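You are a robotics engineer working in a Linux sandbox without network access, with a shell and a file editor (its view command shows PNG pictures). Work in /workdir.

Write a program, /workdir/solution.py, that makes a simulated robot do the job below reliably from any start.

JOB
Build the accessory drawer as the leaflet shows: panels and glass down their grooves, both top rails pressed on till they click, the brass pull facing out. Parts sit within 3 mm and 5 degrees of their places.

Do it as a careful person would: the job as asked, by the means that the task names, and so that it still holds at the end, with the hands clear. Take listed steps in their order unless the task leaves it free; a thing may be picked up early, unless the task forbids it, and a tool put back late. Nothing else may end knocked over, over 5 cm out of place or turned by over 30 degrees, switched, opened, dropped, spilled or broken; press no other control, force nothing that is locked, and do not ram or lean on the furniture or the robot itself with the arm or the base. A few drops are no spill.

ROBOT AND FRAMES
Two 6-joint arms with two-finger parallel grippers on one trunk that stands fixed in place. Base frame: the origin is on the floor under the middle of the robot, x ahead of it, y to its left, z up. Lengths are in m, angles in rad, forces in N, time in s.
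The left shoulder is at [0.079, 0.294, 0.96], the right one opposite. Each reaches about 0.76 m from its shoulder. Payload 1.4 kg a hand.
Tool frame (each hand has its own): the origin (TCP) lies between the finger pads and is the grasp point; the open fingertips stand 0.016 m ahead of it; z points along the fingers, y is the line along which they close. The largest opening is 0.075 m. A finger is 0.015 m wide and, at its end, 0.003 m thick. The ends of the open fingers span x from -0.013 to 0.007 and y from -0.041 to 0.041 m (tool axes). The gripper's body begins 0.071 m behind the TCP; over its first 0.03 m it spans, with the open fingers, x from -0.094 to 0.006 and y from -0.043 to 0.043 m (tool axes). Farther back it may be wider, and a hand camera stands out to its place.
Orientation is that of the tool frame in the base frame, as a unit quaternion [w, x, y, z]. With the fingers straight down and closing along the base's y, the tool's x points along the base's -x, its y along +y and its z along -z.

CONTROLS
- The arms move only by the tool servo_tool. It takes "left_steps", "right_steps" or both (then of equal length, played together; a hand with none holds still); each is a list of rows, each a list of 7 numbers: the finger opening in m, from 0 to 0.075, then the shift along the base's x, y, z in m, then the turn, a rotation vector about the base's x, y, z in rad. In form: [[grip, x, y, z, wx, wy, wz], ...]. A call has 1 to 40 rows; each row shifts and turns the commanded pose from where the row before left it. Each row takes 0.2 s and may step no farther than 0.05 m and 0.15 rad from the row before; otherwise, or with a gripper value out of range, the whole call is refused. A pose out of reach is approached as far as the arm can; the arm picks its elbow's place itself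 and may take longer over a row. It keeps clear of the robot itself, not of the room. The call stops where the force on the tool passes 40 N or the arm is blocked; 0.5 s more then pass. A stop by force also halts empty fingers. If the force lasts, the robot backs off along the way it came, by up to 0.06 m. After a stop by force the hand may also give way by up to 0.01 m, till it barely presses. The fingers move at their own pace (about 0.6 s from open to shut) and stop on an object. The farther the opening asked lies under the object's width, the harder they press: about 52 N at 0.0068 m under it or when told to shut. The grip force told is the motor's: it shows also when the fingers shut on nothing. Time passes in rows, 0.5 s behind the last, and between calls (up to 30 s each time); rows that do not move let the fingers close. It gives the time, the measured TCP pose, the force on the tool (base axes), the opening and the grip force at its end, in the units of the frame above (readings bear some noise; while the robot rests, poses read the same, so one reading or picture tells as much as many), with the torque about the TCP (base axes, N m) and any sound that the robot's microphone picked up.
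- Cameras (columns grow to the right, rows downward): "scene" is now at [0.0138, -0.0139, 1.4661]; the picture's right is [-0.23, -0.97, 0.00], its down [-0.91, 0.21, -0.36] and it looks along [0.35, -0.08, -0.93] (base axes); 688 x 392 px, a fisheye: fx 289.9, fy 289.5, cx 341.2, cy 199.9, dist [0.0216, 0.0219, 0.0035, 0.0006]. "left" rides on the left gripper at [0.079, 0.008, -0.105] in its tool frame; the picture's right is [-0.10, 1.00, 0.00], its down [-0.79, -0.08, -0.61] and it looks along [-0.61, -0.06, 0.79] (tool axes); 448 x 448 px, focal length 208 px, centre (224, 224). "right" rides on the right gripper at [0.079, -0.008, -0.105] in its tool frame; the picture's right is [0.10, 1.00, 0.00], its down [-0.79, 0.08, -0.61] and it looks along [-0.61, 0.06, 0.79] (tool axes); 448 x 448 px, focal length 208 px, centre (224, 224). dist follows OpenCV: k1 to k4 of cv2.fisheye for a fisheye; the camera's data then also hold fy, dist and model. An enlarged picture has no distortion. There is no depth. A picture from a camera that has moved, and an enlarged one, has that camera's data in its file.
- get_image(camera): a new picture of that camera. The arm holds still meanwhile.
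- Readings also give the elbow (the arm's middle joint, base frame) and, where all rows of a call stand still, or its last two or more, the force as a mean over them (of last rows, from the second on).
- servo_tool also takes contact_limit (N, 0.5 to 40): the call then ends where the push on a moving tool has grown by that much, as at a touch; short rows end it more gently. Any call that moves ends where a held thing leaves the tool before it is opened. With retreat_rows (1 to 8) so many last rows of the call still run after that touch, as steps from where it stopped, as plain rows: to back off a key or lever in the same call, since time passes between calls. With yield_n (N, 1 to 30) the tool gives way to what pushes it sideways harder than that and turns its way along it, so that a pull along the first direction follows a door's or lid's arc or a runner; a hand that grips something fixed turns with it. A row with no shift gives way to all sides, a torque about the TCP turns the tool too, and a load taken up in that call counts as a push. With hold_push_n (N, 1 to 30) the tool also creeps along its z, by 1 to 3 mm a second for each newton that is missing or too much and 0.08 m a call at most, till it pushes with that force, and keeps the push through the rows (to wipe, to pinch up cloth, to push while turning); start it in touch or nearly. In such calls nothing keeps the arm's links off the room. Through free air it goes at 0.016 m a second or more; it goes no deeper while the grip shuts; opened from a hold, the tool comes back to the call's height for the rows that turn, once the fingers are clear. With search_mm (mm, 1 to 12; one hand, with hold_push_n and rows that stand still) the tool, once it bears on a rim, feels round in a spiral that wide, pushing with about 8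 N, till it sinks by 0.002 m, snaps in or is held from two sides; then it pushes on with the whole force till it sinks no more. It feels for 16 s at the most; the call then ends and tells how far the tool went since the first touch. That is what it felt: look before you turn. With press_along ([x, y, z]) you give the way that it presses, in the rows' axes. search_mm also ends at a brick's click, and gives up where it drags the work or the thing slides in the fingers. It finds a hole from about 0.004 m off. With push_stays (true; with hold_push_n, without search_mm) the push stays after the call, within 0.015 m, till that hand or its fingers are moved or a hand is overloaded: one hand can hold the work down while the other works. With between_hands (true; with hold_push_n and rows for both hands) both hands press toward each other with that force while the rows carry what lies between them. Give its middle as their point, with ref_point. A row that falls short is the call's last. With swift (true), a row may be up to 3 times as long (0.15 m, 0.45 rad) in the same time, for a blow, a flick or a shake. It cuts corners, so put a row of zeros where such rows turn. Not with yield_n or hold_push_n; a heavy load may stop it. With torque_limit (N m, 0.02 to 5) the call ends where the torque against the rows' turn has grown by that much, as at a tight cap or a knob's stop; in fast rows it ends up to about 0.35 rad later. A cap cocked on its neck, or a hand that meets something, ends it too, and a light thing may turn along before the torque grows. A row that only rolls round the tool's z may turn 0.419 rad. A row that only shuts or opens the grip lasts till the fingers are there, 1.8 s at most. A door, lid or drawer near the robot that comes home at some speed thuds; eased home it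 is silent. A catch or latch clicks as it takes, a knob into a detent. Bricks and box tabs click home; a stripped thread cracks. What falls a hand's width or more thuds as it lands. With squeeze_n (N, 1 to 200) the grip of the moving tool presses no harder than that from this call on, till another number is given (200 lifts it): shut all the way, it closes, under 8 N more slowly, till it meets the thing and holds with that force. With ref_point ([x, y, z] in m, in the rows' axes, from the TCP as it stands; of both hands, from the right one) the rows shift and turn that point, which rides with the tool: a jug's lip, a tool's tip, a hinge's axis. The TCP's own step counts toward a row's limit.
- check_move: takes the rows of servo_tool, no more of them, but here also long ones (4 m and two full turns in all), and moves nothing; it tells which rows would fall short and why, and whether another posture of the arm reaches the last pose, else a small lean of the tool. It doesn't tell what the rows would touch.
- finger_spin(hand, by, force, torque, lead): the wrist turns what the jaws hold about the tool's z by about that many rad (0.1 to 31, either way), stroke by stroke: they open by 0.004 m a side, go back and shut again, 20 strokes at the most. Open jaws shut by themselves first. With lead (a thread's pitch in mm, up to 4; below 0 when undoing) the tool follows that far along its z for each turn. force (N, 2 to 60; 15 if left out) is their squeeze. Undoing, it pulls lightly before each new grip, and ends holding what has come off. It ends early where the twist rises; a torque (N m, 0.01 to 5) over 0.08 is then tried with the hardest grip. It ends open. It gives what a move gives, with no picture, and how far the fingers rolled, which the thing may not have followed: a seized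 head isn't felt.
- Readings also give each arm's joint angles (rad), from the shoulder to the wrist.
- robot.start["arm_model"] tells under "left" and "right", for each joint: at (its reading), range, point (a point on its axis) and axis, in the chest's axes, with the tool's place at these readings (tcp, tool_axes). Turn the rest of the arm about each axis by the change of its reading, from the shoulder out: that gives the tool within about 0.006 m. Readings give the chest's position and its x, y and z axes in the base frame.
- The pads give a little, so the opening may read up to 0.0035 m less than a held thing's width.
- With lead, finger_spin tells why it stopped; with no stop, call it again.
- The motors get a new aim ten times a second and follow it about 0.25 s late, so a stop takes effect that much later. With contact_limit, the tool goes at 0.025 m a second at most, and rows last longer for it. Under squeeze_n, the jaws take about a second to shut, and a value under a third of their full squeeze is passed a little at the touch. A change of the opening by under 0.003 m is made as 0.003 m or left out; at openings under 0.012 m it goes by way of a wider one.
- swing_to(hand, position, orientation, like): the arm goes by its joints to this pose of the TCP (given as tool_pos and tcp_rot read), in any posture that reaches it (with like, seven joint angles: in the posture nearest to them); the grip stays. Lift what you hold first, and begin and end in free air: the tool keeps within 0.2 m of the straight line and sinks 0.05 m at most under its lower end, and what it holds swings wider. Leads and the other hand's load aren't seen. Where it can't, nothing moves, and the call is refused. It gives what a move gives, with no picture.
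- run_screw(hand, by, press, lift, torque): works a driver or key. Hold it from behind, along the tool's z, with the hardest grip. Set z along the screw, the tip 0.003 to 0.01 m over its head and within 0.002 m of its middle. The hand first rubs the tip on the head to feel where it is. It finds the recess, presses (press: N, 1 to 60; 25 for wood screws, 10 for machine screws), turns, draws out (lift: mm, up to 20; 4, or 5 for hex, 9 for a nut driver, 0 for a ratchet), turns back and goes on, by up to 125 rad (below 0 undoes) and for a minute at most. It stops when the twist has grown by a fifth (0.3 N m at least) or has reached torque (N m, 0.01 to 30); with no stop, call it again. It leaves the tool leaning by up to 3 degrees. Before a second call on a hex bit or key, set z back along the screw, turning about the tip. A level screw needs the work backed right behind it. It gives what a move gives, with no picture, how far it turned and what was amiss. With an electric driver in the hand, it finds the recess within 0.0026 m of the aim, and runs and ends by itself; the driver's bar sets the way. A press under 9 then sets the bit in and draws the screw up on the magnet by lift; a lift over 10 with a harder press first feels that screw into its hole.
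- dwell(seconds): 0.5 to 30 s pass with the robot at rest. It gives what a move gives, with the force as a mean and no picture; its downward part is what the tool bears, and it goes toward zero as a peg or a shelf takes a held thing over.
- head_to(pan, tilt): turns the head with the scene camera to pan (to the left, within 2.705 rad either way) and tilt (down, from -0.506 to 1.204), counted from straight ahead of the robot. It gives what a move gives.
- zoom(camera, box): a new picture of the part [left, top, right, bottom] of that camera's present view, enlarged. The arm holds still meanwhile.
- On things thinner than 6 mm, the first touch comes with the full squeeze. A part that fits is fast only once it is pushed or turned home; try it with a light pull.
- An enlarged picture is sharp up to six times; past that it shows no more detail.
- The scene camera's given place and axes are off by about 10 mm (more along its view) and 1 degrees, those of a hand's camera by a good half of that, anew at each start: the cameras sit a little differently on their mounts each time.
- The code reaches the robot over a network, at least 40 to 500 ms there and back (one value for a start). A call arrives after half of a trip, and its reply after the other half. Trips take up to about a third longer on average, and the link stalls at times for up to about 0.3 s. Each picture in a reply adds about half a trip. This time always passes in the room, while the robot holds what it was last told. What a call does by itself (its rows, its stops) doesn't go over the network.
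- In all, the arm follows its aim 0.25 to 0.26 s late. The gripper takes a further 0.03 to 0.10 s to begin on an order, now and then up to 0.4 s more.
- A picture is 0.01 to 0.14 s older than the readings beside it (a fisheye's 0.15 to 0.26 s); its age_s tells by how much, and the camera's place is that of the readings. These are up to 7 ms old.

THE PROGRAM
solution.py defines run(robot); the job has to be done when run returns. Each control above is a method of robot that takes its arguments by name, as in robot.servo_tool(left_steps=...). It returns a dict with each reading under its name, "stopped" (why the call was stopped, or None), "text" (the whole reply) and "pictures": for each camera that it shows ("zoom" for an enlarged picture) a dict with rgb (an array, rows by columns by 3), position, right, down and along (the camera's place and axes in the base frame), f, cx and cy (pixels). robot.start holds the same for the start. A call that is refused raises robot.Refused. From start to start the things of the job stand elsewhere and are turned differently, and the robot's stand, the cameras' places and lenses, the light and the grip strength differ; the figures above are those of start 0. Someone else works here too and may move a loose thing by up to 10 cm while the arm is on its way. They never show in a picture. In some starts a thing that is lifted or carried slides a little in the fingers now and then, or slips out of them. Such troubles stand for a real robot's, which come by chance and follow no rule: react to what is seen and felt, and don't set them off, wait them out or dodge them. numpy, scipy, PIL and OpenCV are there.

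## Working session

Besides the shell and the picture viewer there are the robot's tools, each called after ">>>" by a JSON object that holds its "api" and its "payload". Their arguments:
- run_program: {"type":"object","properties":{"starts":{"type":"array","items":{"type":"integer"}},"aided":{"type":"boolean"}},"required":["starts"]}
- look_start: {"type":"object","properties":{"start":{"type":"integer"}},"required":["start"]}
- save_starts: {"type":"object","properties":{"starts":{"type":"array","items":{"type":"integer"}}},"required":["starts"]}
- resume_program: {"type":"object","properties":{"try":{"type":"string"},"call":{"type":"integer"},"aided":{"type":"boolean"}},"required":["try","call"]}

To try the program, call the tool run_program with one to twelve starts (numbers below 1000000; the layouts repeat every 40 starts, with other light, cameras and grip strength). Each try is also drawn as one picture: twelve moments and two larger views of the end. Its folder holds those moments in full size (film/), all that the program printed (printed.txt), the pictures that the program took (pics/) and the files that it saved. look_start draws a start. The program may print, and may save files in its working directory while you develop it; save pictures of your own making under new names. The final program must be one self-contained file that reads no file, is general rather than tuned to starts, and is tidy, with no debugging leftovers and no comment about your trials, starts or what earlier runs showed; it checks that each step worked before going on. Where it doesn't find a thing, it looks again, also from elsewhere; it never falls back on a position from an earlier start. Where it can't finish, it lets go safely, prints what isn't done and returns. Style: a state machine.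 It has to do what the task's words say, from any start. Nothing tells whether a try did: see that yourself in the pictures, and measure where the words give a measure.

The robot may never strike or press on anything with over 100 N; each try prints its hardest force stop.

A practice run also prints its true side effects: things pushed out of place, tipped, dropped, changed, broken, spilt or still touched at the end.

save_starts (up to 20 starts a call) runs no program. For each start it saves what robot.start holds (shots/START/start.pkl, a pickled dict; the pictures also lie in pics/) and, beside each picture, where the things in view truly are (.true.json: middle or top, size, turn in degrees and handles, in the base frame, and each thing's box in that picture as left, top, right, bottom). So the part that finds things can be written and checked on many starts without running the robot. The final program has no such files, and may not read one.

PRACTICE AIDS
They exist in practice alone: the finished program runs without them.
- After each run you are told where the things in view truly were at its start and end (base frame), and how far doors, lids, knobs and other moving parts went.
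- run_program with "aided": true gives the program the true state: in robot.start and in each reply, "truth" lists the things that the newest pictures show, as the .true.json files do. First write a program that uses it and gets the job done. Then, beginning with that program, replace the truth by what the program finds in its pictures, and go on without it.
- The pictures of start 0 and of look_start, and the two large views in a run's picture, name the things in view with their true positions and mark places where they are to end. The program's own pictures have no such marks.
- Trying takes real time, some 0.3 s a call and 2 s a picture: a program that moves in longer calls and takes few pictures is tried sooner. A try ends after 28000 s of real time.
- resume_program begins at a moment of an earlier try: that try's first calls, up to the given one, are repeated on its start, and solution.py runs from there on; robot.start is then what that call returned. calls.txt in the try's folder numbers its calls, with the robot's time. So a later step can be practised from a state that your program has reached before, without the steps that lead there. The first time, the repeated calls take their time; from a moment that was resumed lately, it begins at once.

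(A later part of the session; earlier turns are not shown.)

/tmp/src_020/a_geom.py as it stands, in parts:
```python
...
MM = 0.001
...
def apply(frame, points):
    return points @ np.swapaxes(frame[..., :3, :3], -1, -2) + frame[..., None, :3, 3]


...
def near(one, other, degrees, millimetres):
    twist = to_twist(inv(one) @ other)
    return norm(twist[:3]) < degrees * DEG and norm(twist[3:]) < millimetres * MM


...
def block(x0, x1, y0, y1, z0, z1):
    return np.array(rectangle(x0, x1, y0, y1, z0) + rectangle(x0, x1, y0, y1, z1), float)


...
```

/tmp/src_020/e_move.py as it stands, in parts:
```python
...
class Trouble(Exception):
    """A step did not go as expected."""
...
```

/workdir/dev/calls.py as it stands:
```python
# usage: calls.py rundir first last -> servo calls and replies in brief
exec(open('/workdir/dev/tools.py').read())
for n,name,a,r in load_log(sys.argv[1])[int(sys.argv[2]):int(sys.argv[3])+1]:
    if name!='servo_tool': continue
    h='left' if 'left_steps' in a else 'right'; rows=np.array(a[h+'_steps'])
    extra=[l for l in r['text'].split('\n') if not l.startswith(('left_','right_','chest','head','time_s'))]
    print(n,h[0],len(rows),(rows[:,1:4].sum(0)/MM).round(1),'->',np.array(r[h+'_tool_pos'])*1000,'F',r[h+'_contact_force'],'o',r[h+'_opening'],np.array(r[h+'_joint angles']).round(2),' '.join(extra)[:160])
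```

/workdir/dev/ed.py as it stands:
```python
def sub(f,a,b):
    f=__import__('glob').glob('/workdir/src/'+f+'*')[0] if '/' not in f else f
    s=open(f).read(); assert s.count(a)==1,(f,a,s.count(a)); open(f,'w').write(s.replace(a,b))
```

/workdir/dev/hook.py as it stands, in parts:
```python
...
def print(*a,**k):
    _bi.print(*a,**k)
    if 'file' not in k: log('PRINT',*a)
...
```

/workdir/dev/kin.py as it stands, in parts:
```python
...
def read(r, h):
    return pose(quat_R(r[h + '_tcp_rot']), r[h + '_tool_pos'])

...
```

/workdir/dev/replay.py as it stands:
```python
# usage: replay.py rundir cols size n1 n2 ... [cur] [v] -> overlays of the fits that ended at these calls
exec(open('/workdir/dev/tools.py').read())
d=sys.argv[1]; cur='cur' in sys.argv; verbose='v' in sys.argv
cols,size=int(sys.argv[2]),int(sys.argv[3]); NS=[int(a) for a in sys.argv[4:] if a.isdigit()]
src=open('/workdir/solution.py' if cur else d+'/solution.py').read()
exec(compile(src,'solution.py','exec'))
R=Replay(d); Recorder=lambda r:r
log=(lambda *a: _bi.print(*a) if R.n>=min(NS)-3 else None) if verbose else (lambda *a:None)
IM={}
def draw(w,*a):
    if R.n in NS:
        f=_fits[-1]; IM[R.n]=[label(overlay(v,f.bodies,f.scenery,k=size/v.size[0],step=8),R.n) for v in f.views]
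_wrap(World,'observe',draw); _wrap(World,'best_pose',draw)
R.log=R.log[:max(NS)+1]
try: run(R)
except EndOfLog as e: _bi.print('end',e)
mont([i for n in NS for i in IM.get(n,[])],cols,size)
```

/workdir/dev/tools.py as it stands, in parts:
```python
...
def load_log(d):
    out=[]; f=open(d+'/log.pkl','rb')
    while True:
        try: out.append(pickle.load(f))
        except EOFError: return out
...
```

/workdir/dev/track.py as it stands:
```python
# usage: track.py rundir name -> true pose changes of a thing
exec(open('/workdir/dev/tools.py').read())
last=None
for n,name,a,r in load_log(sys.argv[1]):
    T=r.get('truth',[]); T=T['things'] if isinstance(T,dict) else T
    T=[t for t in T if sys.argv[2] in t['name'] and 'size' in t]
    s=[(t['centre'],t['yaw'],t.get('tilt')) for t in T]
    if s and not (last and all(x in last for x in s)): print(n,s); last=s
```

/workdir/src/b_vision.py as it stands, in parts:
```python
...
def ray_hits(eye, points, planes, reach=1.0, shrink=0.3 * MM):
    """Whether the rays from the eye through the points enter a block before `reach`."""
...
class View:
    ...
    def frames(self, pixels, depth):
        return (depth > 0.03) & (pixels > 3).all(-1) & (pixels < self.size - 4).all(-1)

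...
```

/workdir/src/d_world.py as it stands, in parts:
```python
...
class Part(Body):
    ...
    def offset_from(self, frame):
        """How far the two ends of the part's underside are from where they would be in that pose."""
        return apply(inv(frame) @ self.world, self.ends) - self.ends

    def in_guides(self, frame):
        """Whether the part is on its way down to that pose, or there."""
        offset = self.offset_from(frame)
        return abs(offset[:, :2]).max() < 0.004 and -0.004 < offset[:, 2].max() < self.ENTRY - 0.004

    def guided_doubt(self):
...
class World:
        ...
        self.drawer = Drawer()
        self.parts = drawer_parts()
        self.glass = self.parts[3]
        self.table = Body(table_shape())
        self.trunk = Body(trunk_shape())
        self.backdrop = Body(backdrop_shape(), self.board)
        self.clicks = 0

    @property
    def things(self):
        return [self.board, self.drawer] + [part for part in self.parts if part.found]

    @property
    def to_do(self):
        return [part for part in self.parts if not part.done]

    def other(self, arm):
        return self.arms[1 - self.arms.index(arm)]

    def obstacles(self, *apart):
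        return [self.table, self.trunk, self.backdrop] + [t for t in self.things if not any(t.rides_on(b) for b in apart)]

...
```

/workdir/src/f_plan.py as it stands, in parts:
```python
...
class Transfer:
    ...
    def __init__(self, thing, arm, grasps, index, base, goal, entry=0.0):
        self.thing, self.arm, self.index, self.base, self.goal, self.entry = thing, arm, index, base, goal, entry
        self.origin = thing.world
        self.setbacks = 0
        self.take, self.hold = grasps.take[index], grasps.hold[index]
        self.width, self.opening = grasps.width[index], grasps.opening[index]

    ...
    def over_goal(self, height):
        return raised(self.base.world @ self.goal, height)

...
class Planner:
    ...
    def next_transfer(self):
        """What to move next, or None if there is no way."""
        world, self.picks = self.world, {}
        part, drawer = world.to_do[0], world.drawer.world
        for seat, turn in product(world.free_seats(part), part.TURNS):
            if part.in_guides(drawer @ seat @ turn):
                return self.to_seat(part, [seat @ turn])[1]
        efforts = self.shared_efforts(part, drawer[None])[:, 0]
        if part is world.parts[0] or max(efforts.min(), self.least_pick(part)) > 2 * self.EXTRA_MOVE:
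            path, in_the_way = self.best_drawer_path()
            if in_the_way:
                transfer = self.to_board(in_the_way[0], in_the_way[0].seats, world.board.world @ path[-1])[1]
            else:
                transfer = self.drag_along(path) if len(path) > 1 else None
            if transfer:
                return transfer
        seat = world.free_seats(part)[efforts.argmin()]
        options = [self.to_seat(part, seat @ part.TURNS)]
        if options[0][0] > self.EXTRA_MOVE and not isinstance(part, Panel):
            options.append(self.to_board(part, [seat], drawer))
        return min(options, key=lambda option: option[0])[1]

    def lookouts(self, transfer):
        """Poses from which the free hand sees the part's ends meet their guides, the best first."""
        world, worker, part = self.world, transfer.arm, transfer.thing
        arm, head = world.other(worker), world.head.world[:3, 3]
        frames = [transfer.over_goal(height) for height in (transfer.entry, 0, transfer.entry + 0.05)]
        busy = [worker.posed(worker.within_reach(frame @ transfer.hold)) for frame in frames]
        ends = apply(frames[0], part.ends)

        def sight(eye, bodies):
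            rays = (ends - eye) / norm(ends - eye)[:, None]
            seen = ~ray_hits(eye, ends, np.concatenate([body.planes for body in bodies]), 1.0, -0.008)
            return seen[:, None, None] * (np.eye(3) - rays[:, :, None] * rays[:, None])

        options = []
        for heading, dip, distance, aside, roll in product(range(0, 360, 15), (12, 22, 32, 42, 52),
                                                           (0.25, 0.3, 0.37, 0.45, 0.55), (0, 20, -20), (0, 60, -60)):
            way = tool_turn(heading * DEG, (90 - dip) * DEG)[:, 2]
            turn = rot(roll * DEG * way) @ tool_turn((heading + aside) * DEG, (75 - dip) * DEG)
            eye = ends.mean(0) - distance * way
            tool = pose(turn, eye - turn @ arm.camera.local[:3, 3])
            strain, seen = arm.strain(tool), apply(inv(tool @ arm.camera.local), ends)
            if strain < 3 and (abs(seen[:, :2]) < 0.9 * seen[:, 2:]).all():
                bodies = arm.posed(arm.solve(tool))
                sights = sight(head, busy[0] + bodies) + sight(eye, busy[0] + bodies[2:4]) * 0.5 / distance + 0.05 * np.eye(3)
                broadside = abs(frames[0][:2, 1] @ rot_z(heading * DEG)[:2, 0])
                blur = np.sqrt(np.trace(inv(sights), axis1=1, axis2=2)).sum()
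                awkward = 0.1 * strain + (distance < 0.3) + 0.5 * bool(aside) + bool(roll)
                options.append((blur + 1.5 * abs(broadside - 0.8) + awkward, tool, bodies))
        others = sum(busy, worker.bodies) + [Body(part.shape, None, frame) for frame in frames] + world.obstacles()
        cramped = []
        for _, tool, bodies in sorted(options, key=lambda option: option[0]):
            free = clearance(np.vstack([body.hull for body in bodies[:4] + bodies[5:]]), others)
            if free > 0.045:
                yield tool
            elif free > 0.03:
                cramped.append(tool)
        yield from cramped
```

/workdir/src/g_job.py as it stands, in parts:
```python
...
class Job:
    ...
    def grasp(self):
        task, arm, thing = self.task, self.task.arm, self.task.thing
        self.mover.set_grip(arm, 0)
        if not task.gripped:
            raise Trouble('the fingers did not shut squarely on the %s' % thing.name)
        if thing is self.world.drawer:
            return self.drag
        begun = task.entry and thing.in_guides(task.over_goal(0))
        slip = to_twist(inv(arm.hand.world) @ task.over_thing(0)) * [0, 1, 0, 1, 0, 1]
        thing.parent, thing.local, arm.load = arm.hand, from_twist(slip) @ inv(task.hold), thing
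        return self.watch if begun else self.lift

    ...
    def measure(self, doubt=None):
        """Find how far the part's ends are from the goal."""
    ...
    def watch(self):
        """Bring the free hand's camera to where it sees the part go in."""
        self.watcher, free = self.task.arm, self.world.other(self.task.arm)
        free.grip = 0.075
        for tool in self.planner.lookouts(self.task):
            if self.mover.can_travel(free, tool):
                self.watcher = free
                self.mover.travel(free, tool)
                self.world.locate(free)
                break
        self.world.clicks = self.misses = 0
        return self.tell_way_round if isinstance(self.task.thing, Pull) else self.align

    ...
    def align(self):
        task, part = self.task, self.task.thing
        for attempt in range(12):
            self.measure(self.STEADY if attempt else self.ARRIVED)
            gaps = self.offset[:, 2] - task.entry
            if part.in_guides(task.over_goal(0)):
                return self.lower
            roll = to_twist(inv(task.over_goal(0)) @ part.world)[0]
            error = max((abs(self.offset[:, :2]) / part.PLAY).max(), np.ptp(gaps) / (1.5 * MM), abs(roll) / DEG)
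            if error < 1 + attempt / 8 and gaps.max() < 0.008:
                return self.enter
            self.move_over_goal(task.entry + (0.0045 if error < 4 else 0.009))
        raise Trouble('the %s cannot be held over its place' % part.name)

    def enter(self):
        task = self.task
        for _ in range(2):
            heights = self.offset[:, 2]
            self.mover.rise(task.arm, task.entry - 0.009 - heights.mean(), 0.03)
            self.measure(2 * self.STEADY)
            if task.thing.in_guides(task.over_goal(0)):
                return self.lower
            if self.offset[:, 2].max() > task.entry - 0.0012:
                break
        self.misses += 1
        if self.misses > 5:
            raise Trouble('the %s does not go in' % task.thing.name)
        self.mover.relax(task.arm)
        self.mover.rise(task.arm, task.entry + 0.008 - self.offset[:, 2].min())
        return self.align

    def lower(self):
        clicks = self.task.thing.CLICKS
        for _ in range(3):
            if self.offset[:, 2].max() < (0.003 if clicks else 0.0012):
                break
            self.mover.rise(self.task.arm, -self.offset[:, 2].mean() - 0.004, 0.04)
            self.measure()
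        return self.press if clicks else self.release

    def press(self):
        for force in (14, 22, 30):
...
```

```bash
cd /workdir && export OMP_NUM_THREADS=1; n=$(grep -n "TASK first side" runs/022_start2/dbg.txt | head -1 | cut -d: -f1); sed -n "$((n)),$((n+52))p" runs/022_start2/dbg.txt | cut -c1-135
```

```text
TASK first side panel left to drawer floor take (-20.7 0.0 23.1 | y180.0 p21.0 r180.0) goal (139.0 0.0 51.6 | y90.0 p0.0 r0.0) ()
118 156s APPROACH
   120 obs l[-0.7 1.2 -1.1|-6.3 -0.5 3.2] M 79 T 76 d[0.4 -0.0 -0.0|-0.3 -0.5 0.0]
120 165s DESCEND
   122 obs l[-0.7 1.3 -1.0|-6.4 -0.4 3.5] M 79 T 83 d[-0.1 -0.0 -0.0|-0.1 0.2 -0.0]
   124 obs l[-0.5 1.4 -0.8|-5.8 -1.6 3.6] M 78 T 93 d[-0.2 -0.0 0.0|0.1 0.2 -0.0]
124 171s GRASP
   grip 0.0074
125 173s LIFT
   128 obs l[-0.6 1.4 -0.9|-6.1 -1.9 3.0] M 80/88 T 96/95 d[0.2 -0.3 -0.2|-0.7 0.2 0.8]
128 175s CARRY
   131 obs l[-1.2 1.6 -0.4|-3.7 7.0 6.1] M 80/80 T 76/84 d[-0.1 -0.4 0.1|0.7 -0.0 -0.5]
131 181s WATCH
   lookout False
   lookout (149.0 -249.1 1013.9 | y-150.0 p43.0 r-180.0)
   135 obs r[0.8 0.6 -1.8|-3.3 -9.3 4.2] M 78
135 191s ALIGN
   138 obs r[1.1 0.3 -2.2|-2.6 -7.9 3.7] M 93/83/00 T 83/98/94 d[0.6 1.0 0.1|-0.4 1.2 0.2]
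      OFF [  2.1   5.6 104.3   2.1   5.1 103.4] roll 0.8 lead [1. 1. 0.] inhand [0.7 0.3 -0.1|-0.9 1.3 -0.6]
   142 obs r[1.2 0.3 -2.2|-2.4 -8.2 1.8] M 93/85/00 T 00/96/94 d[0.1 0.1 0.2|-0.1 0.3 -0.1]
      OFF [-1.9  0.6 79.4 -1.9  1.5 77.9] roll 0.2 lead [ 2. -0.  3.] inhand [0.8 0.4 0.1|-1.0 1.6 -0.7]
   146 obs r[1.2 0.3 -2.2|-2.4 -8.4 2.0] M 93/88/00 T 00/95/86 d[0.1 -0.1 0.0|-0.2 0.1 0.2]
      OFF [ 0.9 -0.5 77.7  0.9 -0.5 78. ] roll 0.1 lead [2. 1. 2.] inhand [0.8 0.3 0.1|-1.1 1.8 -0.5]
146 197s ENTER
   150 obs r[1.2 0.3 -2.2|-2.3 -8.4 2.1] M 96/79/00 T 79/00/70 d[0.1 0.1 0.0|0.0 -0.2 0.1]
      OFF [-0.5 -0.5 64.1 -0.5  0.3 63.8] roll 0.1 lead [ 3. -0.  1.] inhand [0.9 0.4 0.1|-1.1 1.5 -0.4]
150 200s LOWER
   154 obsn r[1.2 0.3 -2.2|-2.3 -8.4 2.1] M 90/00/00 T 00/00/00 d[0.0 -0.0 -0.0|0.0 0.0 0.0]
   155 obs r[1.2 0.3 -2.2|-2.4 -8.4 2.1] M 75
   158 obsn r[1.2 0.3 -2.2|-2.4 -8.4 2.1] M 90/00/00 T 00/00/00 d[0.0 -0.0 -0.0|0.0 0.0 0.0]
PRINT lower: the first side panel or its place is not where it should be
158 204s RECOVER
   grip 0.0072
159 207s REGAIN
   165 best drawer floor 0.87 (387.4 -40.9 748.0 | y-120.5 p-0.0 r0.0)
   167 obsn l[-1.5 1.4 -0.7|-4.8 9.6 6.9] M 81/77 T 64/77 d[-0.7 0.1 1.2|-0.1 -0.6 -0.4]
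167 217s CARRY
   170 obsn l[-1.4 1.6 -0.5|-3.9 8.6 6.7] M 79/78 T 64/81 d[-0.3 -0.4 -0.0|0.4 -0.1 -0.2]
170 223s WATCH
   lookout (148.8 -249.2 1013.9 | y-150.0 p43.0 r-180.0)
   173 obs r[0.8 0.6 -1.7|-2.6 -8.3 2.8] M 76
173 233s ALIGN
   176 obs r[0.8 0.5 -2.1|-2.7 -8.1 4.4] M 91/88/00 T 84/96/95 d[0.4 0.4 -0.6|-0.4 -0.7 0.8]
      OFF [ -0.7  -1.3 107.9  -0.7  -3.1 108.5] roll -0.2 lead [1. 0. 1.] inhand [0.5 0.5 0.1|-0.5 1.0 -0.2]
   180 obs r[0.8 0.5 -2.1|-3.0 -8.4 3.8] M 94/86/00 T 64/95/98 d[-0.0 -0.0 0.0|-0.1 -0.0 -0.2]
      OFF [-1.5 -0.1 76.4 -1.5 -1.8 75.8] roll 0.0 lead [2. 0. 1.] inhand [0.5 0.5 0.2|-0.6 1.0 -0.4]
   184 obs r[0.8 0.5 -2.2|-3.0 -8.6 4.0] M 93/87/00 T 71/94/84 d[-0.0 0.1 -0.1|-0.1 -0.1 0.0]
      OFF [-0.3 -0.8 76.4 -0.3 -0.8 76.2] roll 0.1 lead [3. 1. 2.] inhand [0.5 0.6 0.1|-0.7 0.9 -0.3]
184 239s ENTER
   188 obs r[0.8 0.5 -2.2|-3.0 -8.6 4.1] M 92/90/00 T 40/95/85 d[0.0 -0.1 -0.1|-0.0 0.1 0.3]
      OFF [ 1.7 -0.7 70.8  1.7 -1.2 72.5] roll -0.2 lead [ 2.  2. -7.] inhand [0.5 0.4 0.0|-0.8 1.0 -0.1]
190 246s ALIGN
   193 obs r[0.8 0.5 -2.2|-2.9 -8.6 4.0] M 91/84/00 T 77/97/89 d[0.1 -0.0 0.1|0.6 1.1 0.2]
```

```bash
cd /workdir && export OMP_NUM_THREADS=1 && python3 dev/replay.py runs/022_start2 3 400 138 154 2>&1 | tail -1
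```

```text
end (155, 'get_image')
```

View /tmp/a.png

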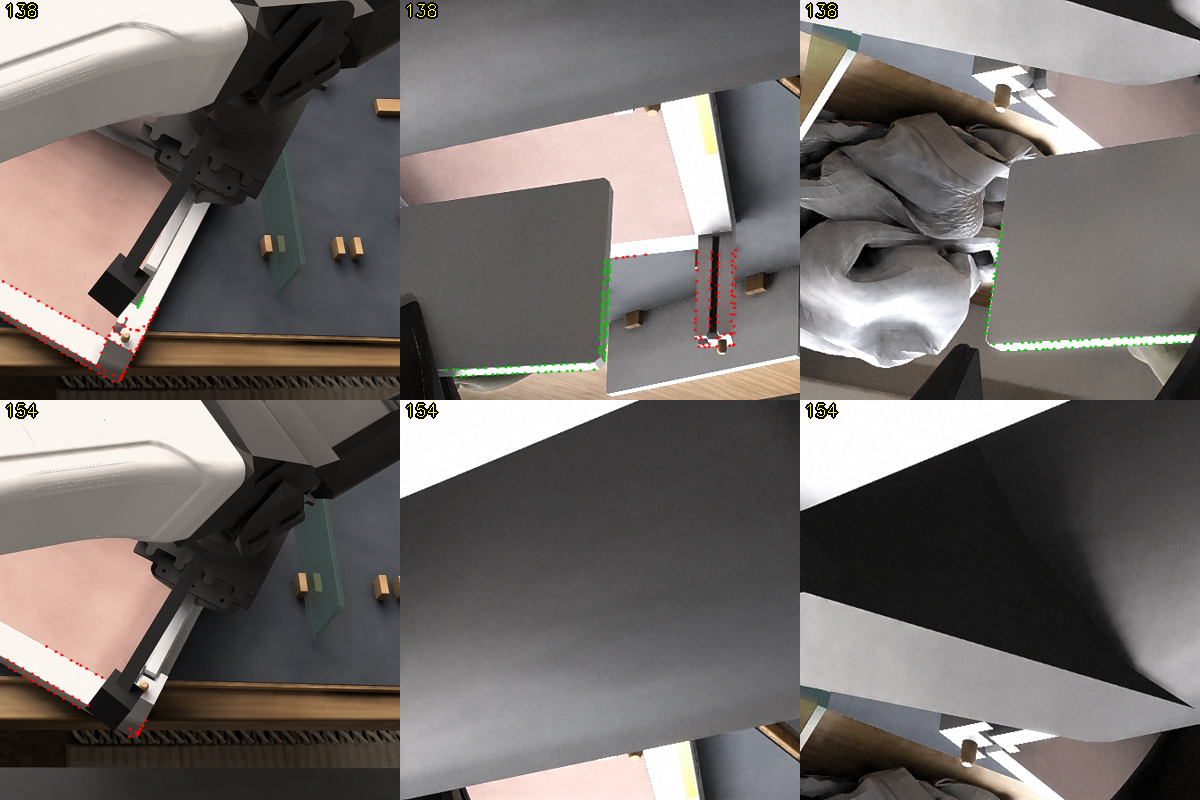

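```bash
cd /workdir && export OMP_NUM_THREADS=1 && n=$(grep -n "TASK first side" runs/022_start2/dbg.txt | head -1 | cut -d: -f1); sed -n "$((n+52)),$((n+200))p" runs/022_start2/dbg.txt | grep -v " obs r\| best " | sed 's/  */ /g' | cut -c1-110 | head -75; python3 dev/track.py runs/022_start2 side | tail -6
```

```text
 OFF [ 1.5 -0.6 79. 1.4 -1.3 79.7] roll 0.2 lead [1. 1. 2.] inhand [0.6 0.4 0.1|-0.2 2.1 0.2]
 OFF [-0.8 0.4 73.5 -0.8 -0.1 73. ] roll 0.3 lead [1. 0. 4.] inhand [0.6 0.4 0.1|-0.3 1.6 -0.6]
197 248s ENTER
 OFF [ 2. -0.6 70.8 1.9 -1.6 72.9] roll -0.1 lead [ 0. 2. -4.] inhand [0.5 0.4 0.1|-0.2 1.6 -0.2]
203 254s ALIGN
 OFF [ 1. 0. 79.5 1. -1.1 80.5] roll 0.2 lead [ 1. -0. 1.] inhand [0.6 0.3 0.2|-0.0 2.1 -0.2]
 OFF [ 0.4 -0.1 76.6 0.4 -0.6 76.7] roll 0.0 lead [0. 0. 1.] inhand [0.6 0.6 0.3|-0.4 1.9 -0.7]
210 256s ENTER
 OFF [ 2. -0.6 69.9 1.9 -1.7 73.2] roll -0.2 lead [ 0. 1. -7.] inhand [0.5 0.3 0.2|0.1 2.0 0.0]
216 263s ALIGN
 OFF [ 0.8 -0.6 79.1 0.8 -2.3 81.7] roll 0.2 lead [2. 0. 1.] inhand [0.6 0.3 0.1|0.5 2.8 0.1]
 OFF [ 0.4 0.6 76.3 0.4 -1.5 78.4] roll 0.1 lead [2. 0. 0.] inhand [0.7 0.2 -0.2|0.1 2.2 -0.3]
 OFF [-0.9 -0.3 76.5 -0.9 -0.8 76.4] roll 0.2 lead [2. 0. 0.] inhand [0.6 0.1 -0.2|0.1 2.0 -0.6]
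227 268s ENTER
 OFF [ 1. 0.2 71.5 1. -0.9 73.2] roll 0.0 lead [ 1. 1. -9.] inhand [0.6 -0.1 -0.3|0.2 2.0 -0.2]
233 275s ALIGN
 OFF [-0.9 0.2 78.6 -0.9 -0.3 78.6] roll 0.4 lead [ 1. -1. 2.] inhand [0.6 0.1 0.1|0.4 2.1 -0.4]
236 275s ENTER
 OFF [ 1.3 -0.7 71.2 1.3 -1.3 73.2] roll 0.1 lead [ 1. 1. -7.] inhand [0.4 0.2 0.1|0.3 2.7 0.0]
242 282s ALIGN
 OFF [ 0.7 -0.7 78.1 0.6 -1.6 79.8] roll 0.5 lead [ 1. -0. 2.] inhand [0.5 0.2 0.2|0.4 2.5 -0.4]
 OFF [-0.8 -0.7 77.4 -0.8 -2.5 77.7] roll 0.0 lead [2. 1. 0.] inhand [0.6 0.0 -0.0|0.1 2.2 -0.6]
 OFF [-0.4 0.1 76.6 -0.5 -1. 77. ] roll 0.1 lead [2. 1. 0.] inhand [0.6 -0.0 -0.3|-0.0 2.1 -0.8]
253 286s ENTER
 OFF [ 0.4 0.5 71.2 0.4 -0.6 73.1] roll -0.2 lead [ 2. 0. -9.] inhand [0.6 -0.1 -0.2|0.1 2.2 -0.5]
PRINT enter: the first side panel does not go in
257 289s RECOVER
 grip 0.0072
258 291s REGAIN
 266 obsn l[-1.4 1.4 -0.6|-4.2 8.4 6.5] M 80/77 T 61/81 d[-0.5 -0.1 0.9|-0.1 -0.4 -0.2]
266 300s CARRY
 269 obsn l[-1.6 1.5 -0.6|-3.9 9.5 7.2] M 79/77 T 61/81 d[-0.1 -0.2 -0.0|0.0 -0.1 -0.1]
269 306s WATCH
 lookout (148.9 -249.5 1013.9 | y-150.0 p43.0 r-180.0)
 272 obsn r[0.7 0.6 -1.8|-2.8 -8.3 3.3] M 67
272 316s ALIGN
 OFF [ -1. -0.3 104.1 -1. -2.4 103.4] roll 0.5 lead [-1. -1. 1.] inhand [0.4 0.1 0.0|-0.7 -0.3 0.2]
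 OFF [-2.8 0.1 74.9 -2.8 -0.6 72.3] roll 0.4 lead [ 1. -2. 4.] inhand [0.4 0.1 0.1|-0.9 -0.5 0.1]
 OFF [ 0.2 -0.5 75.1 0.2 -0. 75.8] roll -0.3 lead [ 1. -1. 5.] inhand [0.4 0.2 0.0|-0.9 -0.1 -0.1]
283 323s ENTER
 OFF [ 2.2 -0.5 69.9 2.2 -0.4 72.6] roll -0.5 lead [-0. -1. -2.] inhand [0.5 0.1 -0.1|-0.8 -0.3 0.2]
289 329s ALIGN
 OFF [ 0.9 0.6 77. 0.9 1. 79. ] roll -0.4 lead [ 1. -1. 3.] inhand [0.5 -0.0 0.0|-0.3 0.5 0.0]
 OFF [ 1.3 -0.1 78.9 1.3 -0.1 79.8] roll -0.2 lead [ 0. -1. 0.] inhand [0.5 0.0 0.0|-0.4 0.5 0.0]
 OFF [ 0.1 0.4 77.2 0.1 0.3 76.9] roll 0.1 lead [ 0. -0. -1.] inhand [0.6 0.1 0.1|-0.4 1.2 -0.6]
300 334s ENTER
 OFF [ 0.1 0.7 64. 0.1 1.9 63.9] roll 0.2 lead [ 0. -1. -1.] inhand [0.8 -0.0 0.1|-0.2 1.3 0.2]
304 337s LOWER
 308 obsn r[0.7 0.4 -2.4|-3.4 -8.9 4.0] M 91/00/00 T 00/00/00 d[-0.0 0.0 0.0|-0.0 0.0 0.0]
 312 obsn r[0.7 0.4 -2.4|-3.4 -9.0 4.0] M 91/00/00 T 00/00/00 d[0.0 0.0 -0.0|0.0 0.0 0.0]
PRINT lower: the first side panel or its place is not where it should be
312 341s RECOVER
 grip 0.0072
313 345s REGAIN
 321 obs l[-1.4 1.6 -0.6|-4.1 8.2 6.7] M 80/77 T 75/84 d[-0.6 -0.8 0.1|0.5 -0.4 -1.0]
321 354s CARRY
 324 obs l[-0.6 1.4 -0.9|-6.0 -2.0 3.4] M 79/87 T 96/95 d[-0.2 -0.0 -0.3|-0.9 -0.1 0.5]
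324 362s WATCH
 lookout (351.1 -16.5 903.9 | y-120.0 p53.0 r-180.0)
327 372s ALIGN
 330 obsn r[0.8 1.3 -1.9|5.6 -12.4 2.5] M 72/52/70 T 96/96/90 d[-0.2 0.6 -0.1|0.5 0.5 -1.3]
 OFF [-0.4 -3. 54.5 -0.4 -3.9 54.1] roll -1.0 lead [ 0. -0. 0.] inhand [-0.3 -0.2 -0.6|-0.7 0.6 -1.6]
330 372s LOWER
 334 obsW r[0.3 1.4 -2.0|5.6 -13.8 0.7] M 56/74/63 T 97/69/82 d[-1.0 -0.0 -0.3|-0.4 -2.5 2.0]
 OFF [-0.5 -2.6 14.5 -0.5 -3.6 14.1] roll -1.0 lead [ 1. -0. -16.] inhand [-0.3 -0.2 -0.5|-0.4 0.5 0.4]
 338 obsW r[0.3 1.5 -2.0|5.5 -13.8 0.5] M 47/73/63 T 97/67/84 d[-1.0 0.3 -0.3|-0.2 -2.6 1.3]
 342 obsn r[0.3 1.4 -2.0|5.8 -13.2 0.9] M 58/74/61 T 97/73/86 d[-0.1 -0.1 0.0|0.1 -0.1 -0.1]
 OFF [-0.1 -3. 14.3 -0.1 -3.7 14.1] roll -1.0 lead [ 0. -0. -33.] inhand [-0.2 0.0 -0.4|-0.5 0.5 1.6]
 346 obsW r[0.3 1.4 -2.0|5.8 -13.2 0.9] M 41/68/62 T 97/73/84 d[-1.0 0.3 -0.2|0.7 -2.8 3.1]
 350 obsn r[0.4 1.3 -2.0|5.8 -12.9 0.8] M 48/76/64 T 97/73/87 d[-0.1 -0.0 0.1|0.2 -0.1 -0.1]
 OFF [ 0.9 -3.4 14.4 0.9 -3.8 14. ] roll -1.1 lead [ 0. -0. -48.] inhand [-0.2 0.4 -0.2|-0.0 0.3 4.6]
350 393s RELEASE
 grip 0.0325
353 406s LOOK_ROUND
366 416s PLAN
331 [([0.457, 0.169, 0.798], -92.0, 1), ([0.46, 0.237, 0.784], -91.0, 0)]
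337 [([0.458, 0.169, 0.798], -92.0, 1), ([0.46, 0.237, 0.784], -91.0, 0)]
347 [([0.459, 0.169, 0.798], -92.0, 1), ([0.46, 0.237, 0.784], -91.0, 0)]
351 [([0.459, 0.168, 0.798], -92.0, 1), ([0.46, 0.237, 0.784], -91.0, 0)]
352 [([0.46, 0.175, 0.797], -92.0, 11), ([0.46, 0.237, 0.784], -91.0, 0)]
353 [([0.46, 0.201, 0.774], -91.0, 72), ([0.461, 0.24, 0.784], -91.0, 7)]
```

```bash
cd /workdir && export OMP_NUM_THREADS=1 && grep "TASK brass" runs/022_start35/dbg.txt | head -2; python3 dev/track.py runs/022_start35 brass; n=$(grep -n "PRINT carry" runs/022_start35/dbg.txt | head -1 | cut -d: -f1); sed -n "$((n-6)),$((n+2))p" runs/022_start35/dbg.txt | cut -c1-120; cat dev/path.py
```

```text
TASK brass pull left to drawer floor take (3.9 -0.0 16.0 | y-0.0 p14.0 r180.0) goal (0.0 -105.9 75.8 | y0.0 p0.0 r0.0) ()
TASK brass pull left to board take (27.1 1.3 14.0 | y-5.7 p48.7 r172.4) goal (-380.0 15.0 13.0 | y-30.0 p0.0 r-22.0) ()
0 [([0.352, 0.088, 0.756], 162.0, 16)]
447 [([0.348, 0.09, 0.785], 162.0, 16)]
451 [([0.511, 0.239, 0.043], 7.0, 58)]
452 [([0.586, 0.283, 0.009], -6.0, 180)]
445 554s GRASP
   grip 0.0239
446 557s LIFT
   450 obsn l[-0.1 -1.2 3.6|-6.9 0.8 0.2] M 68/94/89 T 70/84/28 d[0.1 -0.4 0.1|0.1 0.4 -0.5]
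450 559s CARRY
   451 HEARD thud
PRINT carry: the left arm was stopped: stopped in row 5 (left hand): the held thing left the tool; the commanded pose is
451 563s RECOVER
   grip 0.0
# usage: path.py rundir n -> clearance along the rows of call n
exec(open('/workdir/dev/tools.py').read())
d=sys.argv[1]; N=int(sys.argv[2])
exec(compile(open(d+'/solution.py').read(),'solution.py','exec'))
R=Replay(d); Recorder=lambda r:r; log=lambda *a:None
def pre(m,arm,rows,**k):
    if R.n!=N-1: return
    T=arm.tool; obs=m.world.obstacles(arm.hand)
    for row in rows:
        T=pose(rot(row[4:])@T[:3,:3],T[:3,3]+row[1:4]); H=T@arm.correction(T)
        _bi.print(show(H),'hand %.0f'%(clearance(apply(H,arm.hull(arm.opening)),obs)/MM),arm.load and 'load %.0f'%(clearance(apply(H@arm.load.local,arm.load.shape.hull),obs)/MM),arm.solve(T))
    _bi.print(R.log[N][3]['text'][:200], R.log[N][3]['time_s']-R.log[N-1][3]['time_s'])
_wrap(Mover,'send',None,pre)
R.log=R.log[:N+1]
try: run(R)
except EndOfLog: pass
```

```bash
cd /workdir && export OMP_NUM_THREADS=1 && python3 dev/calls.py runs/022_start35 446 454 | cut -c1-150; python3 - <<'E'
exec(open('/workdir/dev/tools.py').read())
L=load_log('runs/022_start35'); print((np.array(L[451][2]['left_steps'])[:8,1:].cumsum(0)*[1e3,1e3,1e3,57,57,57]).round())
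import collections,re
C=collections.Counter()
for d in sorted(glob.glob('runs/01[89]*')+glob.glob('runs/02*')):
    t=open(d+'/dbg.txt').read()
    for seg in t.split('TASK ')[1:]:
        for w in seg.split('s WATCH')[1:]: C[seg.split()[0 if seg[0] in 'bg' else 1],w.count('s ENTER')]+=1
print(sorted(C.items()))
E
```

```text
446 l 2 [0. 0. 0.] -> [348.3  92.7 770.2] F [1.2, -0.3, 1.4] o 0.0239 [0.48 0.52 0.   2.11 0.22 1.33 0.28] left joints allow a turn about the tool's z
447 l 6 [ 0.1 -0.  35. ] -> [345.   94.4 799.7] F [0.4, 0.3, -2.1] o 0.0239 [0.48 0.44 0.   2.08 0.34 1.33 0.28] left joints allow a turn about the to
451 l 21 [91.4 -8.4 85.5] -> [349.6  92.4 894.3] F [-0.1, -0.1, -0.5] o 0.0 [0.48 0.27 0.   1.89 0.7  1.33 0.3 ] left joints allow a turn about the to
452 l 2 [0. 0. 0.] -> [349.6  92.5 894.4] F [0.3, 0.3, 0.2] o 0.0 [0.48 0.27 0.   1.89 0.7  1.33 0.3 ] left joints allow a turn about the tool's z of:
453 l 2 [0. 0. 0.] -> [349.7  92.6 894.4] F [0.0, -0.2, 0.5] o 0.04 [0.48 0.27 0.   1.89 0.7  1.33 0.3 ] left joints allow a turn about the tool's z o
454 l 8 [ 0.1  0.  55. ] -> [348.7  93.1 947.1] F [0.1, 0.4, -0.4] o 0.04 [0.48 0.22 0.   1.73 0.91 1.33 0.3 ] left joints allow a turn about the tool
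[[  0.  -0.   9.   0.  -0.   0.]
 [  0.  -0.  28.   0.  -0.   0.]
 [  0.  -0.  56.   0.  -0.  -0.]
 [  1.  -0.  83.   0.  -0.  -0.]
 [  2.  -1.  99.   1.   1.   2.]
 [  7.  -2.  99.   2.   2.   6.]
 [ 13.  -3. 100.   3.   3.  11.]
 [ 18.  -5. 101.   5.   4.  15.]]
[(('back', 1), 43), (('back', 2), 1), (('back', 3), 1), (('brass', 1), 36), (('brass', 2), 2), (('brass', 3), 1), (('glass', 1), 42), (('glass', 2), 2), (('side', 0), 1), (('side', 1), 88), (('side', 2), 1), (('side', 4), 1), (('side', 5), 1), (('side', 6), 1), (('top', 1), 76), (('top', 2), 9), (('top', 6), 1)]
```

```bash
cd /workdir && export OMP_NUM_THREADS=1 && for d in runs/01[4-9]* runs/02*; do awk -v d=$d '/^TASK/{t=$2" "$3" "$4} /PRINT.*held thing left/{print substr(d,6), t, $2}' $d/dbg.txt; done; python3 dev/track.py runs/022_start39 "rail" | head -5;  python3 dev/track.py runs/022_start4 "rail" | head -8; python3 dev/track.py runs/022_start0 "rail" | head -5
```

```text
014_start7 glass pane right carry:
016_start9 second top rail lift:
018_start6 brass pull left carry:
018_start9 brass pull right recover:
019_start16 second top rail lift:
021_start26 brass pull left carry:
021_start29 first top rail carry:
022_start0 first top rail carry:
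022_start35 brass pull left carry:
022_start39 brass pull right lift:
022_start4 glass pane right lift:
0 [([0.511, 0.25, 0.76], 116.0, 7), ([0.452, -0.571, 0.756], -21.0, 6)]
299 [([0.508, 0.25, 0.845], 117.0, 7), ([0.452, -0.571, 0.756], -21.0, 6)]
302 [([0.42, 0.004, 0.885], 89.0, 1), ([0.452, -0.571, 0.756], -21.0, 6)]
311 [([0.42, -0.001, 0.864], 89.0, 1), ([0.452, -0.571, 0.756], -21.0, 6)]
315 [([0.42, 0.0, 0.855], 89.0, 1), ([0.452, -0.571, 0.756], -21.0, 6)]
0 [([0.414, 0.359, 0.754], -112.0, 0), ([0.337, -0.415, 0.762], -89.0, 0)]
40 [([0.414, 0.359, 0.754], -112.0, 0), ([0.336, -0.415, 0.762], -89.0, 0)]
44 [([0.414, 0.359, 0.754], -112.0, 0), ([0.337, -0.415, 0.762], -89.0, 0)]
319 [([0.409, 0.358, 0.783], -112.0, 1), ([0.337, -0.415, 0.762], -89.0, 0)]
322 [([0.461, 0.014, 0.886], -142.0, 1), ([0.337, -0.415, 0.762], -89.0, 0)]
325 [([0.461, 0.014, 0.886], -143.0, 1), ([0.337, -0.415, 0.762], -89.0, 0)]
329 [([0.461, 0.014, 0.885], -143.0, 1), ([0.337, -0.415, 0.762], -89.0, 0)]
331 [([0.456, 0.011, 0.858], -143.0, 1), ([0.337, -0.415, 0.762], -89.0, 0)]
0 [([0.587, 0.441, 0.754], -157.0, 0), ([0.532, -0.431, 0.754], 68.0, 0)]
306 [([0.587, 0.441, 0.754], -157.0, 0), ([0.528, -0.43, 0.779], 68.0, 1)]
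309 [([0.587, 0.441, 0.754], -157.0, 0), ([0.529, -0.43, 0.754], 67.0, 0)]
333 [([0.587, 0.441, 0.754], -157.0, 0), ([0.525, -0.431, 0.78], 67.0, 1)]
336 [([0.587, 0.441, 0.754], -157.0, 0), ([0.456, -0.114, 0.883], 59.0, 1)]
```

```bash
cd /workdir && export OMP_NUM_THREADS=1 && python3 - <<'E'
exec(open('dev/ed.py').read())
# lookouts
sub('f_','''                awkward = 0.1 * strain + (distance < 0.3) + 0.5 * bool(aside) + bool(roll)
                options.append((blur + 1.5 * abs(broadside - 0.8) + awkward, tool, bodies))
''','''                awkward = 0.1 * strain + (distance < 0.3) + 0.5 * bool(aside) + bool(roll)
                behind_arm = ray_hits(eye, around, np.concatenate([link.planes for link in bodies[4:6]])).mean()
                used = sum(near(tool, other, 30, 90) for other in transfer.lookouts)
                options.append((blur + 1.5 * abs(broadside - 0.8) + awkward + 15 * behind_arm + 2 * used, tool, bodies))
''')
sub('f_','''        ends = apply(frames[0], part.ends)

''','''        ends = apply(frames[0], part.ends)
        around = np.vstack([block(-15, 15, -15, 15, -35, 25) * MM + end for end in ends])

''')
sub('f_','''        self.setbacks = 0
''','''        self.setbacks, self.lookouts = 0, []
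''')
sub('g_','''                self.watcher = free
''','''                self.watcher = free
                self.task.lookouts.append(tool)
''')
# guides
sub('d_','''    def in_guides(self, frame):
        """Whether the part is on its way down to that pose, or there."""
        offset = self.offset_from(frame)
        return abs(offset[:, :2]).max() < 0.004 and -0.004 < offset[:, 2].max() < self.ENTRY - 0.004
''','''    def in_guides(self, frame, entry):
        """Whether the part is on its way down to that pose from the height `entry` over it, or there."""
        offset = self.offset_from(frame)
        return abs(offset[:, :2]).max() < 0.004 and -0.004 < offset[:, 2].max() < entry - 0.004
''')
sub('f_','part.in_guides(drawer @ seat @ turn)','part.in_guides(drawer @ seat @ turn, part.ENTRY)')
sub('f_','''    @property
    def gripped(self):''','''    @property
    def entered(self):
        return self.thing.in_guides(self.over_goal(0), self.entry)

    @property
    def gripped(self):''')
sub('g_','begun = task.entry and thing.in_guides(task.over_goal(0))','begun = task.entered')
sub('g_','if part.in_guides(task.over_goal(0)):','if task.entered:')
sub('g_','if task.thing.in_guides(task.over_goal(0)):','if task.entered:')
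sub('g_','''            self.measure()
        return self.press if clicks else self.release''','''            self.measure()
        if not self.task.entered:
            raise Trouble('the %s has left its guides' % self.task.thing.name)
        return self.press if clicks else self.release''')
sub('g_','if self.misses > 5:','if self.misses > 3:')
E
for d in runs/01[89]* runs/02*; do awk -v d=$d '/^TASK/{t=$2" "$3" "$4} /s WATCH/{c=0;n=$1} /s ENTER/{c++; if(c==3)print substr(d,6), t, n}' $d/dbg.txt; done; cat dev/simplan.py
```

```text
018_start9 brass pull right 450
021_start30 back panel right 40
021_start34 second top rail 409
022_start2 first side panel 170
022_start36 first side panel 178
022_start5 first side panel 134
# plans the whole job on the true layouts, teleporting things
exec(open('/workdir/dev/tools.py').read())
for s in [int(a) for a in sys.argv[1:]] or range(40):
    w=true_world(s); w.head.local=pose(place=(0.02,0,1.47)); P=Planner(w); out=[]; t=time.time()
    for a in w.arms:
        a.tool=a.tool_at(a.rest_angles); a.predict()
        for l,f in zip(a.links,a.joint_frames(a.rest_angles)[1:]): l.local=f
    while w.to_do and len(out)<14:
        T=P.next_transfer()
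        if T is None: out.append('FAIL '+w.to_do[0].name); break
        lean=np.degrees(np.arcsin(-T.hold[2,0])); tag=T.arm.name[0].upper()
        if T.thing is w.drawer:
            out.append('DRAG%s %.0f>%.0f,y%.0f(l%.0f)'%(tag,yaw_of(T.goal[0])/DEG,yaw_of(T.goal[-1])/DEG,T.goal[-1][1,3]/MM,lean)); w.drawer.local=w.board.world@T.goal[-1]
        elif T.base is w.board:
            out.append('STAGE%s %s(%.1f)'%(tag,T.thing.name[-4:],P.pick_costs(T.thing,T.arm)[T.index])); T.thing.local=w.board.world@T.goal
        else:
            c=P.pick_costs(T.thing,T.arm)[T.index]+P.seat_costs(T.thing,T.arm,T.goal,w.drawer.world[None])[0,T.index]
            for f,sg in zip(T.arm.fingers,(1,-1)): f.local=shift(y=sg*T.width/2)
            lo=next(P.lookouts(T),None)
            out.append('%s%.1f/%s'%(tag,c,'NO' if lo is None else '%.0f'%(100*norm((lo@w.other(T.arm).camera.local-T.over_goal(0))[:2,3])))); T.thing.parent=w.drawer; T.thing.local=T.goal; T.thing.done=True; T.thing.found=True
    print(s,' '.join(out),'%.0fs'%(time.time()-t),flush=True)
```

```bash
cd /workdir && cat > dev/seg.sh <<'E'
#!/bin/sh
# usage: seg.sh run call lines -> compact log from the state that begins at this call
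grep -A$3 -m1 "^$2 .* ${4:-WATCH}" runs/$1/dbg.txt | sed -e 's/ inhand.*//; s/\(obs.\?\) .*\] M/\1 M/; s/ d\[.*//; s/  */ /g' | tr '\n' ' ' | sed 's/ \([0-9]* [0-9]*s [A-Z]\)/\n\1/g' | cut -c1-420; echo
E
chmod +x dev/seg.sh; dev/seg.sh 021_start34 409 50; dev/seg.sh 022_start36 178 44; dev/seg.sh 022_start5 134 36
```

```text
409 556s WATCH  lookout (306.4 -292.1 901.4 | y-160.9 p11.1 r134.9)  412 obs M 79
412 566s ALIGN  415 obs M 73/90/93 T 88/95/95  OFF [ 1.9 -4.8 42.3 1.9 -3.4 44.2] roll -0.1 lead [-0. 1. -1.]  419 obs M 88/86/95 T 86/95/89  OFF [ 0.3 -1.3 17.9 0.3 -1.7 18.5] roll -0.2 lead [-1. 1. -1.]  423 obs M 87/86/96 T 50/93/87  OFF [ 0.6 1.2 10.8 0.6 0.4 11.4] roll -0.1 lead [-1. 1. 1.]  427 obs M 87/85/96 T 50/93/90  OFF [ 0.9 1.8 12.1 0.9 0.7 12.8] roll -0.0 lead [-0. -0. 2.]  431 obs M 90/88/95 T 50/97/91
439 583s ENTER  443 obs M 86/92/97 T 52/93/93  OFF [-0.2 0. 7.8 -0.2 0.4 8.4] roll -0.2 lead [ 1. 2. -9.]
445 590s ALIGN  448 obs M 89/89/96 T 88/97/95  OFF [-0.7 -0.5 15.1 -0.7 0. 15.6] roll -0.1 lead [0. 0. 2.]  452 obs M 87/87/96 T 88/96/94  OFF [-0.5 -0.3 13.6 -0.5 0.4 14.3] roll -0.2 lead [0. 1. 1.]
452 592s ENTER  456 obs M 88/91/97 T 00/93/93  OFF [-0.6 -0.7 7.6 -0.6 -0.1 8.3] roll -0.7 lead [-0. 2. -7.]
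458 600s ALIGN  461 obs M 87/86/96 T 60/94/89  OFF [-0.9 -0.5 12.8 -0.9 -0.1 14. ] roll -0.6 lead [ 1. -0. 4.]  465 obs M 89/89/96 T 89/96/94  OFF [-1.2 1.1 15.3 -1.2 -0. 15.5] roll -0.1 lead [1. 0. 2.]  469 obs M 88/88/96 T 90/96/93  OFF [-0.7 -0.1 13.8 -0.7 0.2 13.8] roll -0.1 lead [1. 1. 2.]
469 605s ENTER  473 obs M 90/89/97 T 86/94/94  OFF [-0.6 -1.1 7.8 -0.6 -0.3 8.5] roll -0.7 lead [ 0. 1. -6.]
475 612s ALIGN  478 obs M 89/89/95 T 89/95/92  OFF [-1.5 -1.9 16.5 -1.5 -0.8 17.5] roll -0.9 lead [0. 1. 0.]  482 obs M 89/85/96 T 90/97/93  OFF [ 0.5 1.8 9.9 0.5 1.2 10.8] roll 0.0 lead [1. 0. 3.]  486 obs M 89/88/96 T 90/97/89  OFF [ 0.3 -0. 14.2 0.3 -0.8 14.5] roll -0.3 lead [ 1. -0. 3.]  490 obs M 92/88/96 T 91/97/90  OFF [-1.1 -0.3 15.4 -1.1 0.6 13.9] roll 0.1 lead [2. 1. 1.]  494 obs M 84/87/96 T 91/97/91  OFF 

178 314s WATCH  lookout False  lookout (240.4 -244.5 949.5 | y-135.0 p53.0 r-180.0)  182 obs M 76
182 325s ALIGN  185 obs M 95/89/88 T 76/97/90  OFF [ 3.8 6.5 106.1 3.8 8.8 106.9] roll 0.5 lead [0. 0. 0.]  189 obs M 93/95/96 T 81/96/96  OFF [-0.8 0.8 77. -0.8 -0.1 76. ] roll 0.4 lead [1. 0. 4.]
189 331s ENTER  193 obs M 92/94/91 T 85/94/96  OFF [ 3.6 -0.4 68.4 3.6 -1.6 71.5] roll 0.1 lead [-1. 3. -2.]
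195 341s ALIGN  198 obs M 93/95/91 T 84/96/96  OFF [ 1.9 0.5 72.5 1.9 -1.9 73.5] roll 0.4 lead [ 1. -1. 8.]  202 obs M 93/96/96 T 79/97/95  OFF [ 0.6 -1.4 77.5 0.6 -1.6 77.8] roll 0.0 lead [ 2. -0. 8.]  206 obs M 93/95/93 T 76/96/94  OFF [-0.1 -1.3 76.9 -0.1 -1.3 76.9] roll 0.1 lead [2. 1. 6.]  210 obs M 92/95/96 T 75/95/95  OFF [-1.1 -0.8 76.7 -1.1 -0.6 76.7] roll 0.2 lead [3. 1. 7.]
210 353s ENTER  214 obs M 93/93/95 T 79/94/96  OFF [ 2.6 -0.7 68.3 2.6 -1. 71.8] roll -0.1 lead [1. 3. 0.]
216 363s ALIGN  219 obs M 94/95/96 T 80/97/96  OFF [ 1.7 -0.4 75.2 1.7 -0.8 77.4] roll 0.1 lead [2. 0. 5.]  223 obs M 93/95/96 T 75/96/96  OFF [ 0.5 -0.7 79.6 0.5 -0.7 79.7] roll 0.1 lead [1. 0. 2.]
223 367s ENTER  227 obs M 95/94/94 T 92/94/93  OFF [ 6.4 -1.6 66.9 6.3 -2.7 71.8] roll -0.2 lead [-1. 4. -4.]
229 377s ALIGN  232 obs M 94/95/94 T 83/94/96  OFF [ 4.5 -0.7 74. 4.5 -2.2 76.5] roll 0.1 lead [ 1. -0. 6.]  236 obs M 94/95/94 T 75/97/97  OFF [ 1.8 -0.6 81.5 1.8 -1.5 82.2] roll 0.3 lead [1. 1. 6.]  240 obs M 93/95/96 T 76/96/90  OFF [-1.8 -0.4 76.3 -1.8 -0.5 75. ] roll 0.2 lead [2. 0. 6.]  244 obs M 93/95/95 T 77/96/97  OFF [-0.8 -1.2 75.6 -0.8 -0.4 75.7] roll 0.1 lead [ 3. -0. 7.]  248 obs M 94/96/95 T 75/97/95  
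248 393s ENTER  252 obs M 92/95/93 T 83/93/95 

134 170s WATCH  lookout (245.5 -367.2 888.8 | y169.1 p11.1 r134.9)  137 obsn M 72
137 176s ALIGN  140 obsW M 88/89/91 T 00/97/96  OFF [-1.1 6.1 95.8 -1.1 5.6 95.8] roll 0.1 lead [-0. -0. 1.]  144 obs M 88/90/87 T 00/94/76  OFF [ 1.4 -0.7 86.7 1.4 -1.6 88.7] roll -0.1 lead [-0. 1. -6.]  148 obs M 84/89/91 T 29/96/89  OFF [-0.1 -0.6 75.1 -0.1 -1. 74.7] roll 0.1 lead [-0. 1. -5.]  152 obs M 82/89/89 T 12/96/87  OFF [-0.1 -0.5 75.1 -0.1 -1. 74.7] roll 0.1 lead [-0. 2. -3.]
152 184s ENTER  156 obs M 84/89/92 T 40/96/92  OFF [ 0.4 -0.7 71.8 0.4 -1.5 72.6] roll -0.1 lead [ -0. 2. -12.]
158 190s ALIGN  161 obs M 86/91/89 T 00/99/77  OFF [ 1.5 -1.2 82.6 1.5 -1.9 83.9] roll -0.1 lead [-0. 1. -3.]  165 obs M 85/88/89 T 00/97/81  OFF [ 0.5 -1.4 78.1 0.5 -1.3 78.6] roll -0.2 lead [-1. 2. -5.]  169 obs M 82/89/89 T 00/96/93  OFF [-1.3 -0.1 75.7 -1.3 -0.7 75.3] roll 0.1 lead [ 1. 2. -4.]  173 obs M 85/89/88 T 00/97/84  OFF [-0.1 -0.9 76.6 -0.1 -0.4 76.7] roll -0.1 lead [ 1. 2. -4.]
173 194s ENTER  177 obs M 82/88/92 T 40/96/94  OFF [-0. -0.8 71.8 -0. -0.8 72.6] roll -0.3 lead [ 1. 2. -13.]
179 200s ALIGN  182 obs M 85/91/89 T 00/95/76  OFF [ 1.3 -1.4 83.1 1.3 -1.4 84.4] roll -0.4 lead [ 0. 1. -4.]  186 obs M 83/89/88 T 29/97/88  OFF [-0.2 -0.7 78.2 -0.2 -0.7 78.5] roll -0.2 lead [ 1. 2. -5.]
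186 202s ENTER  190 obs M 82/89/91 T 00/94/95  OFF [ 1.2 -1.2 71.7 1.2 -1.7 72.9] roll -0.4 lead [ 1. 3. -14.]
192 207s ALIGN  195 obs M 84/90/87 T 00/95/77 
```

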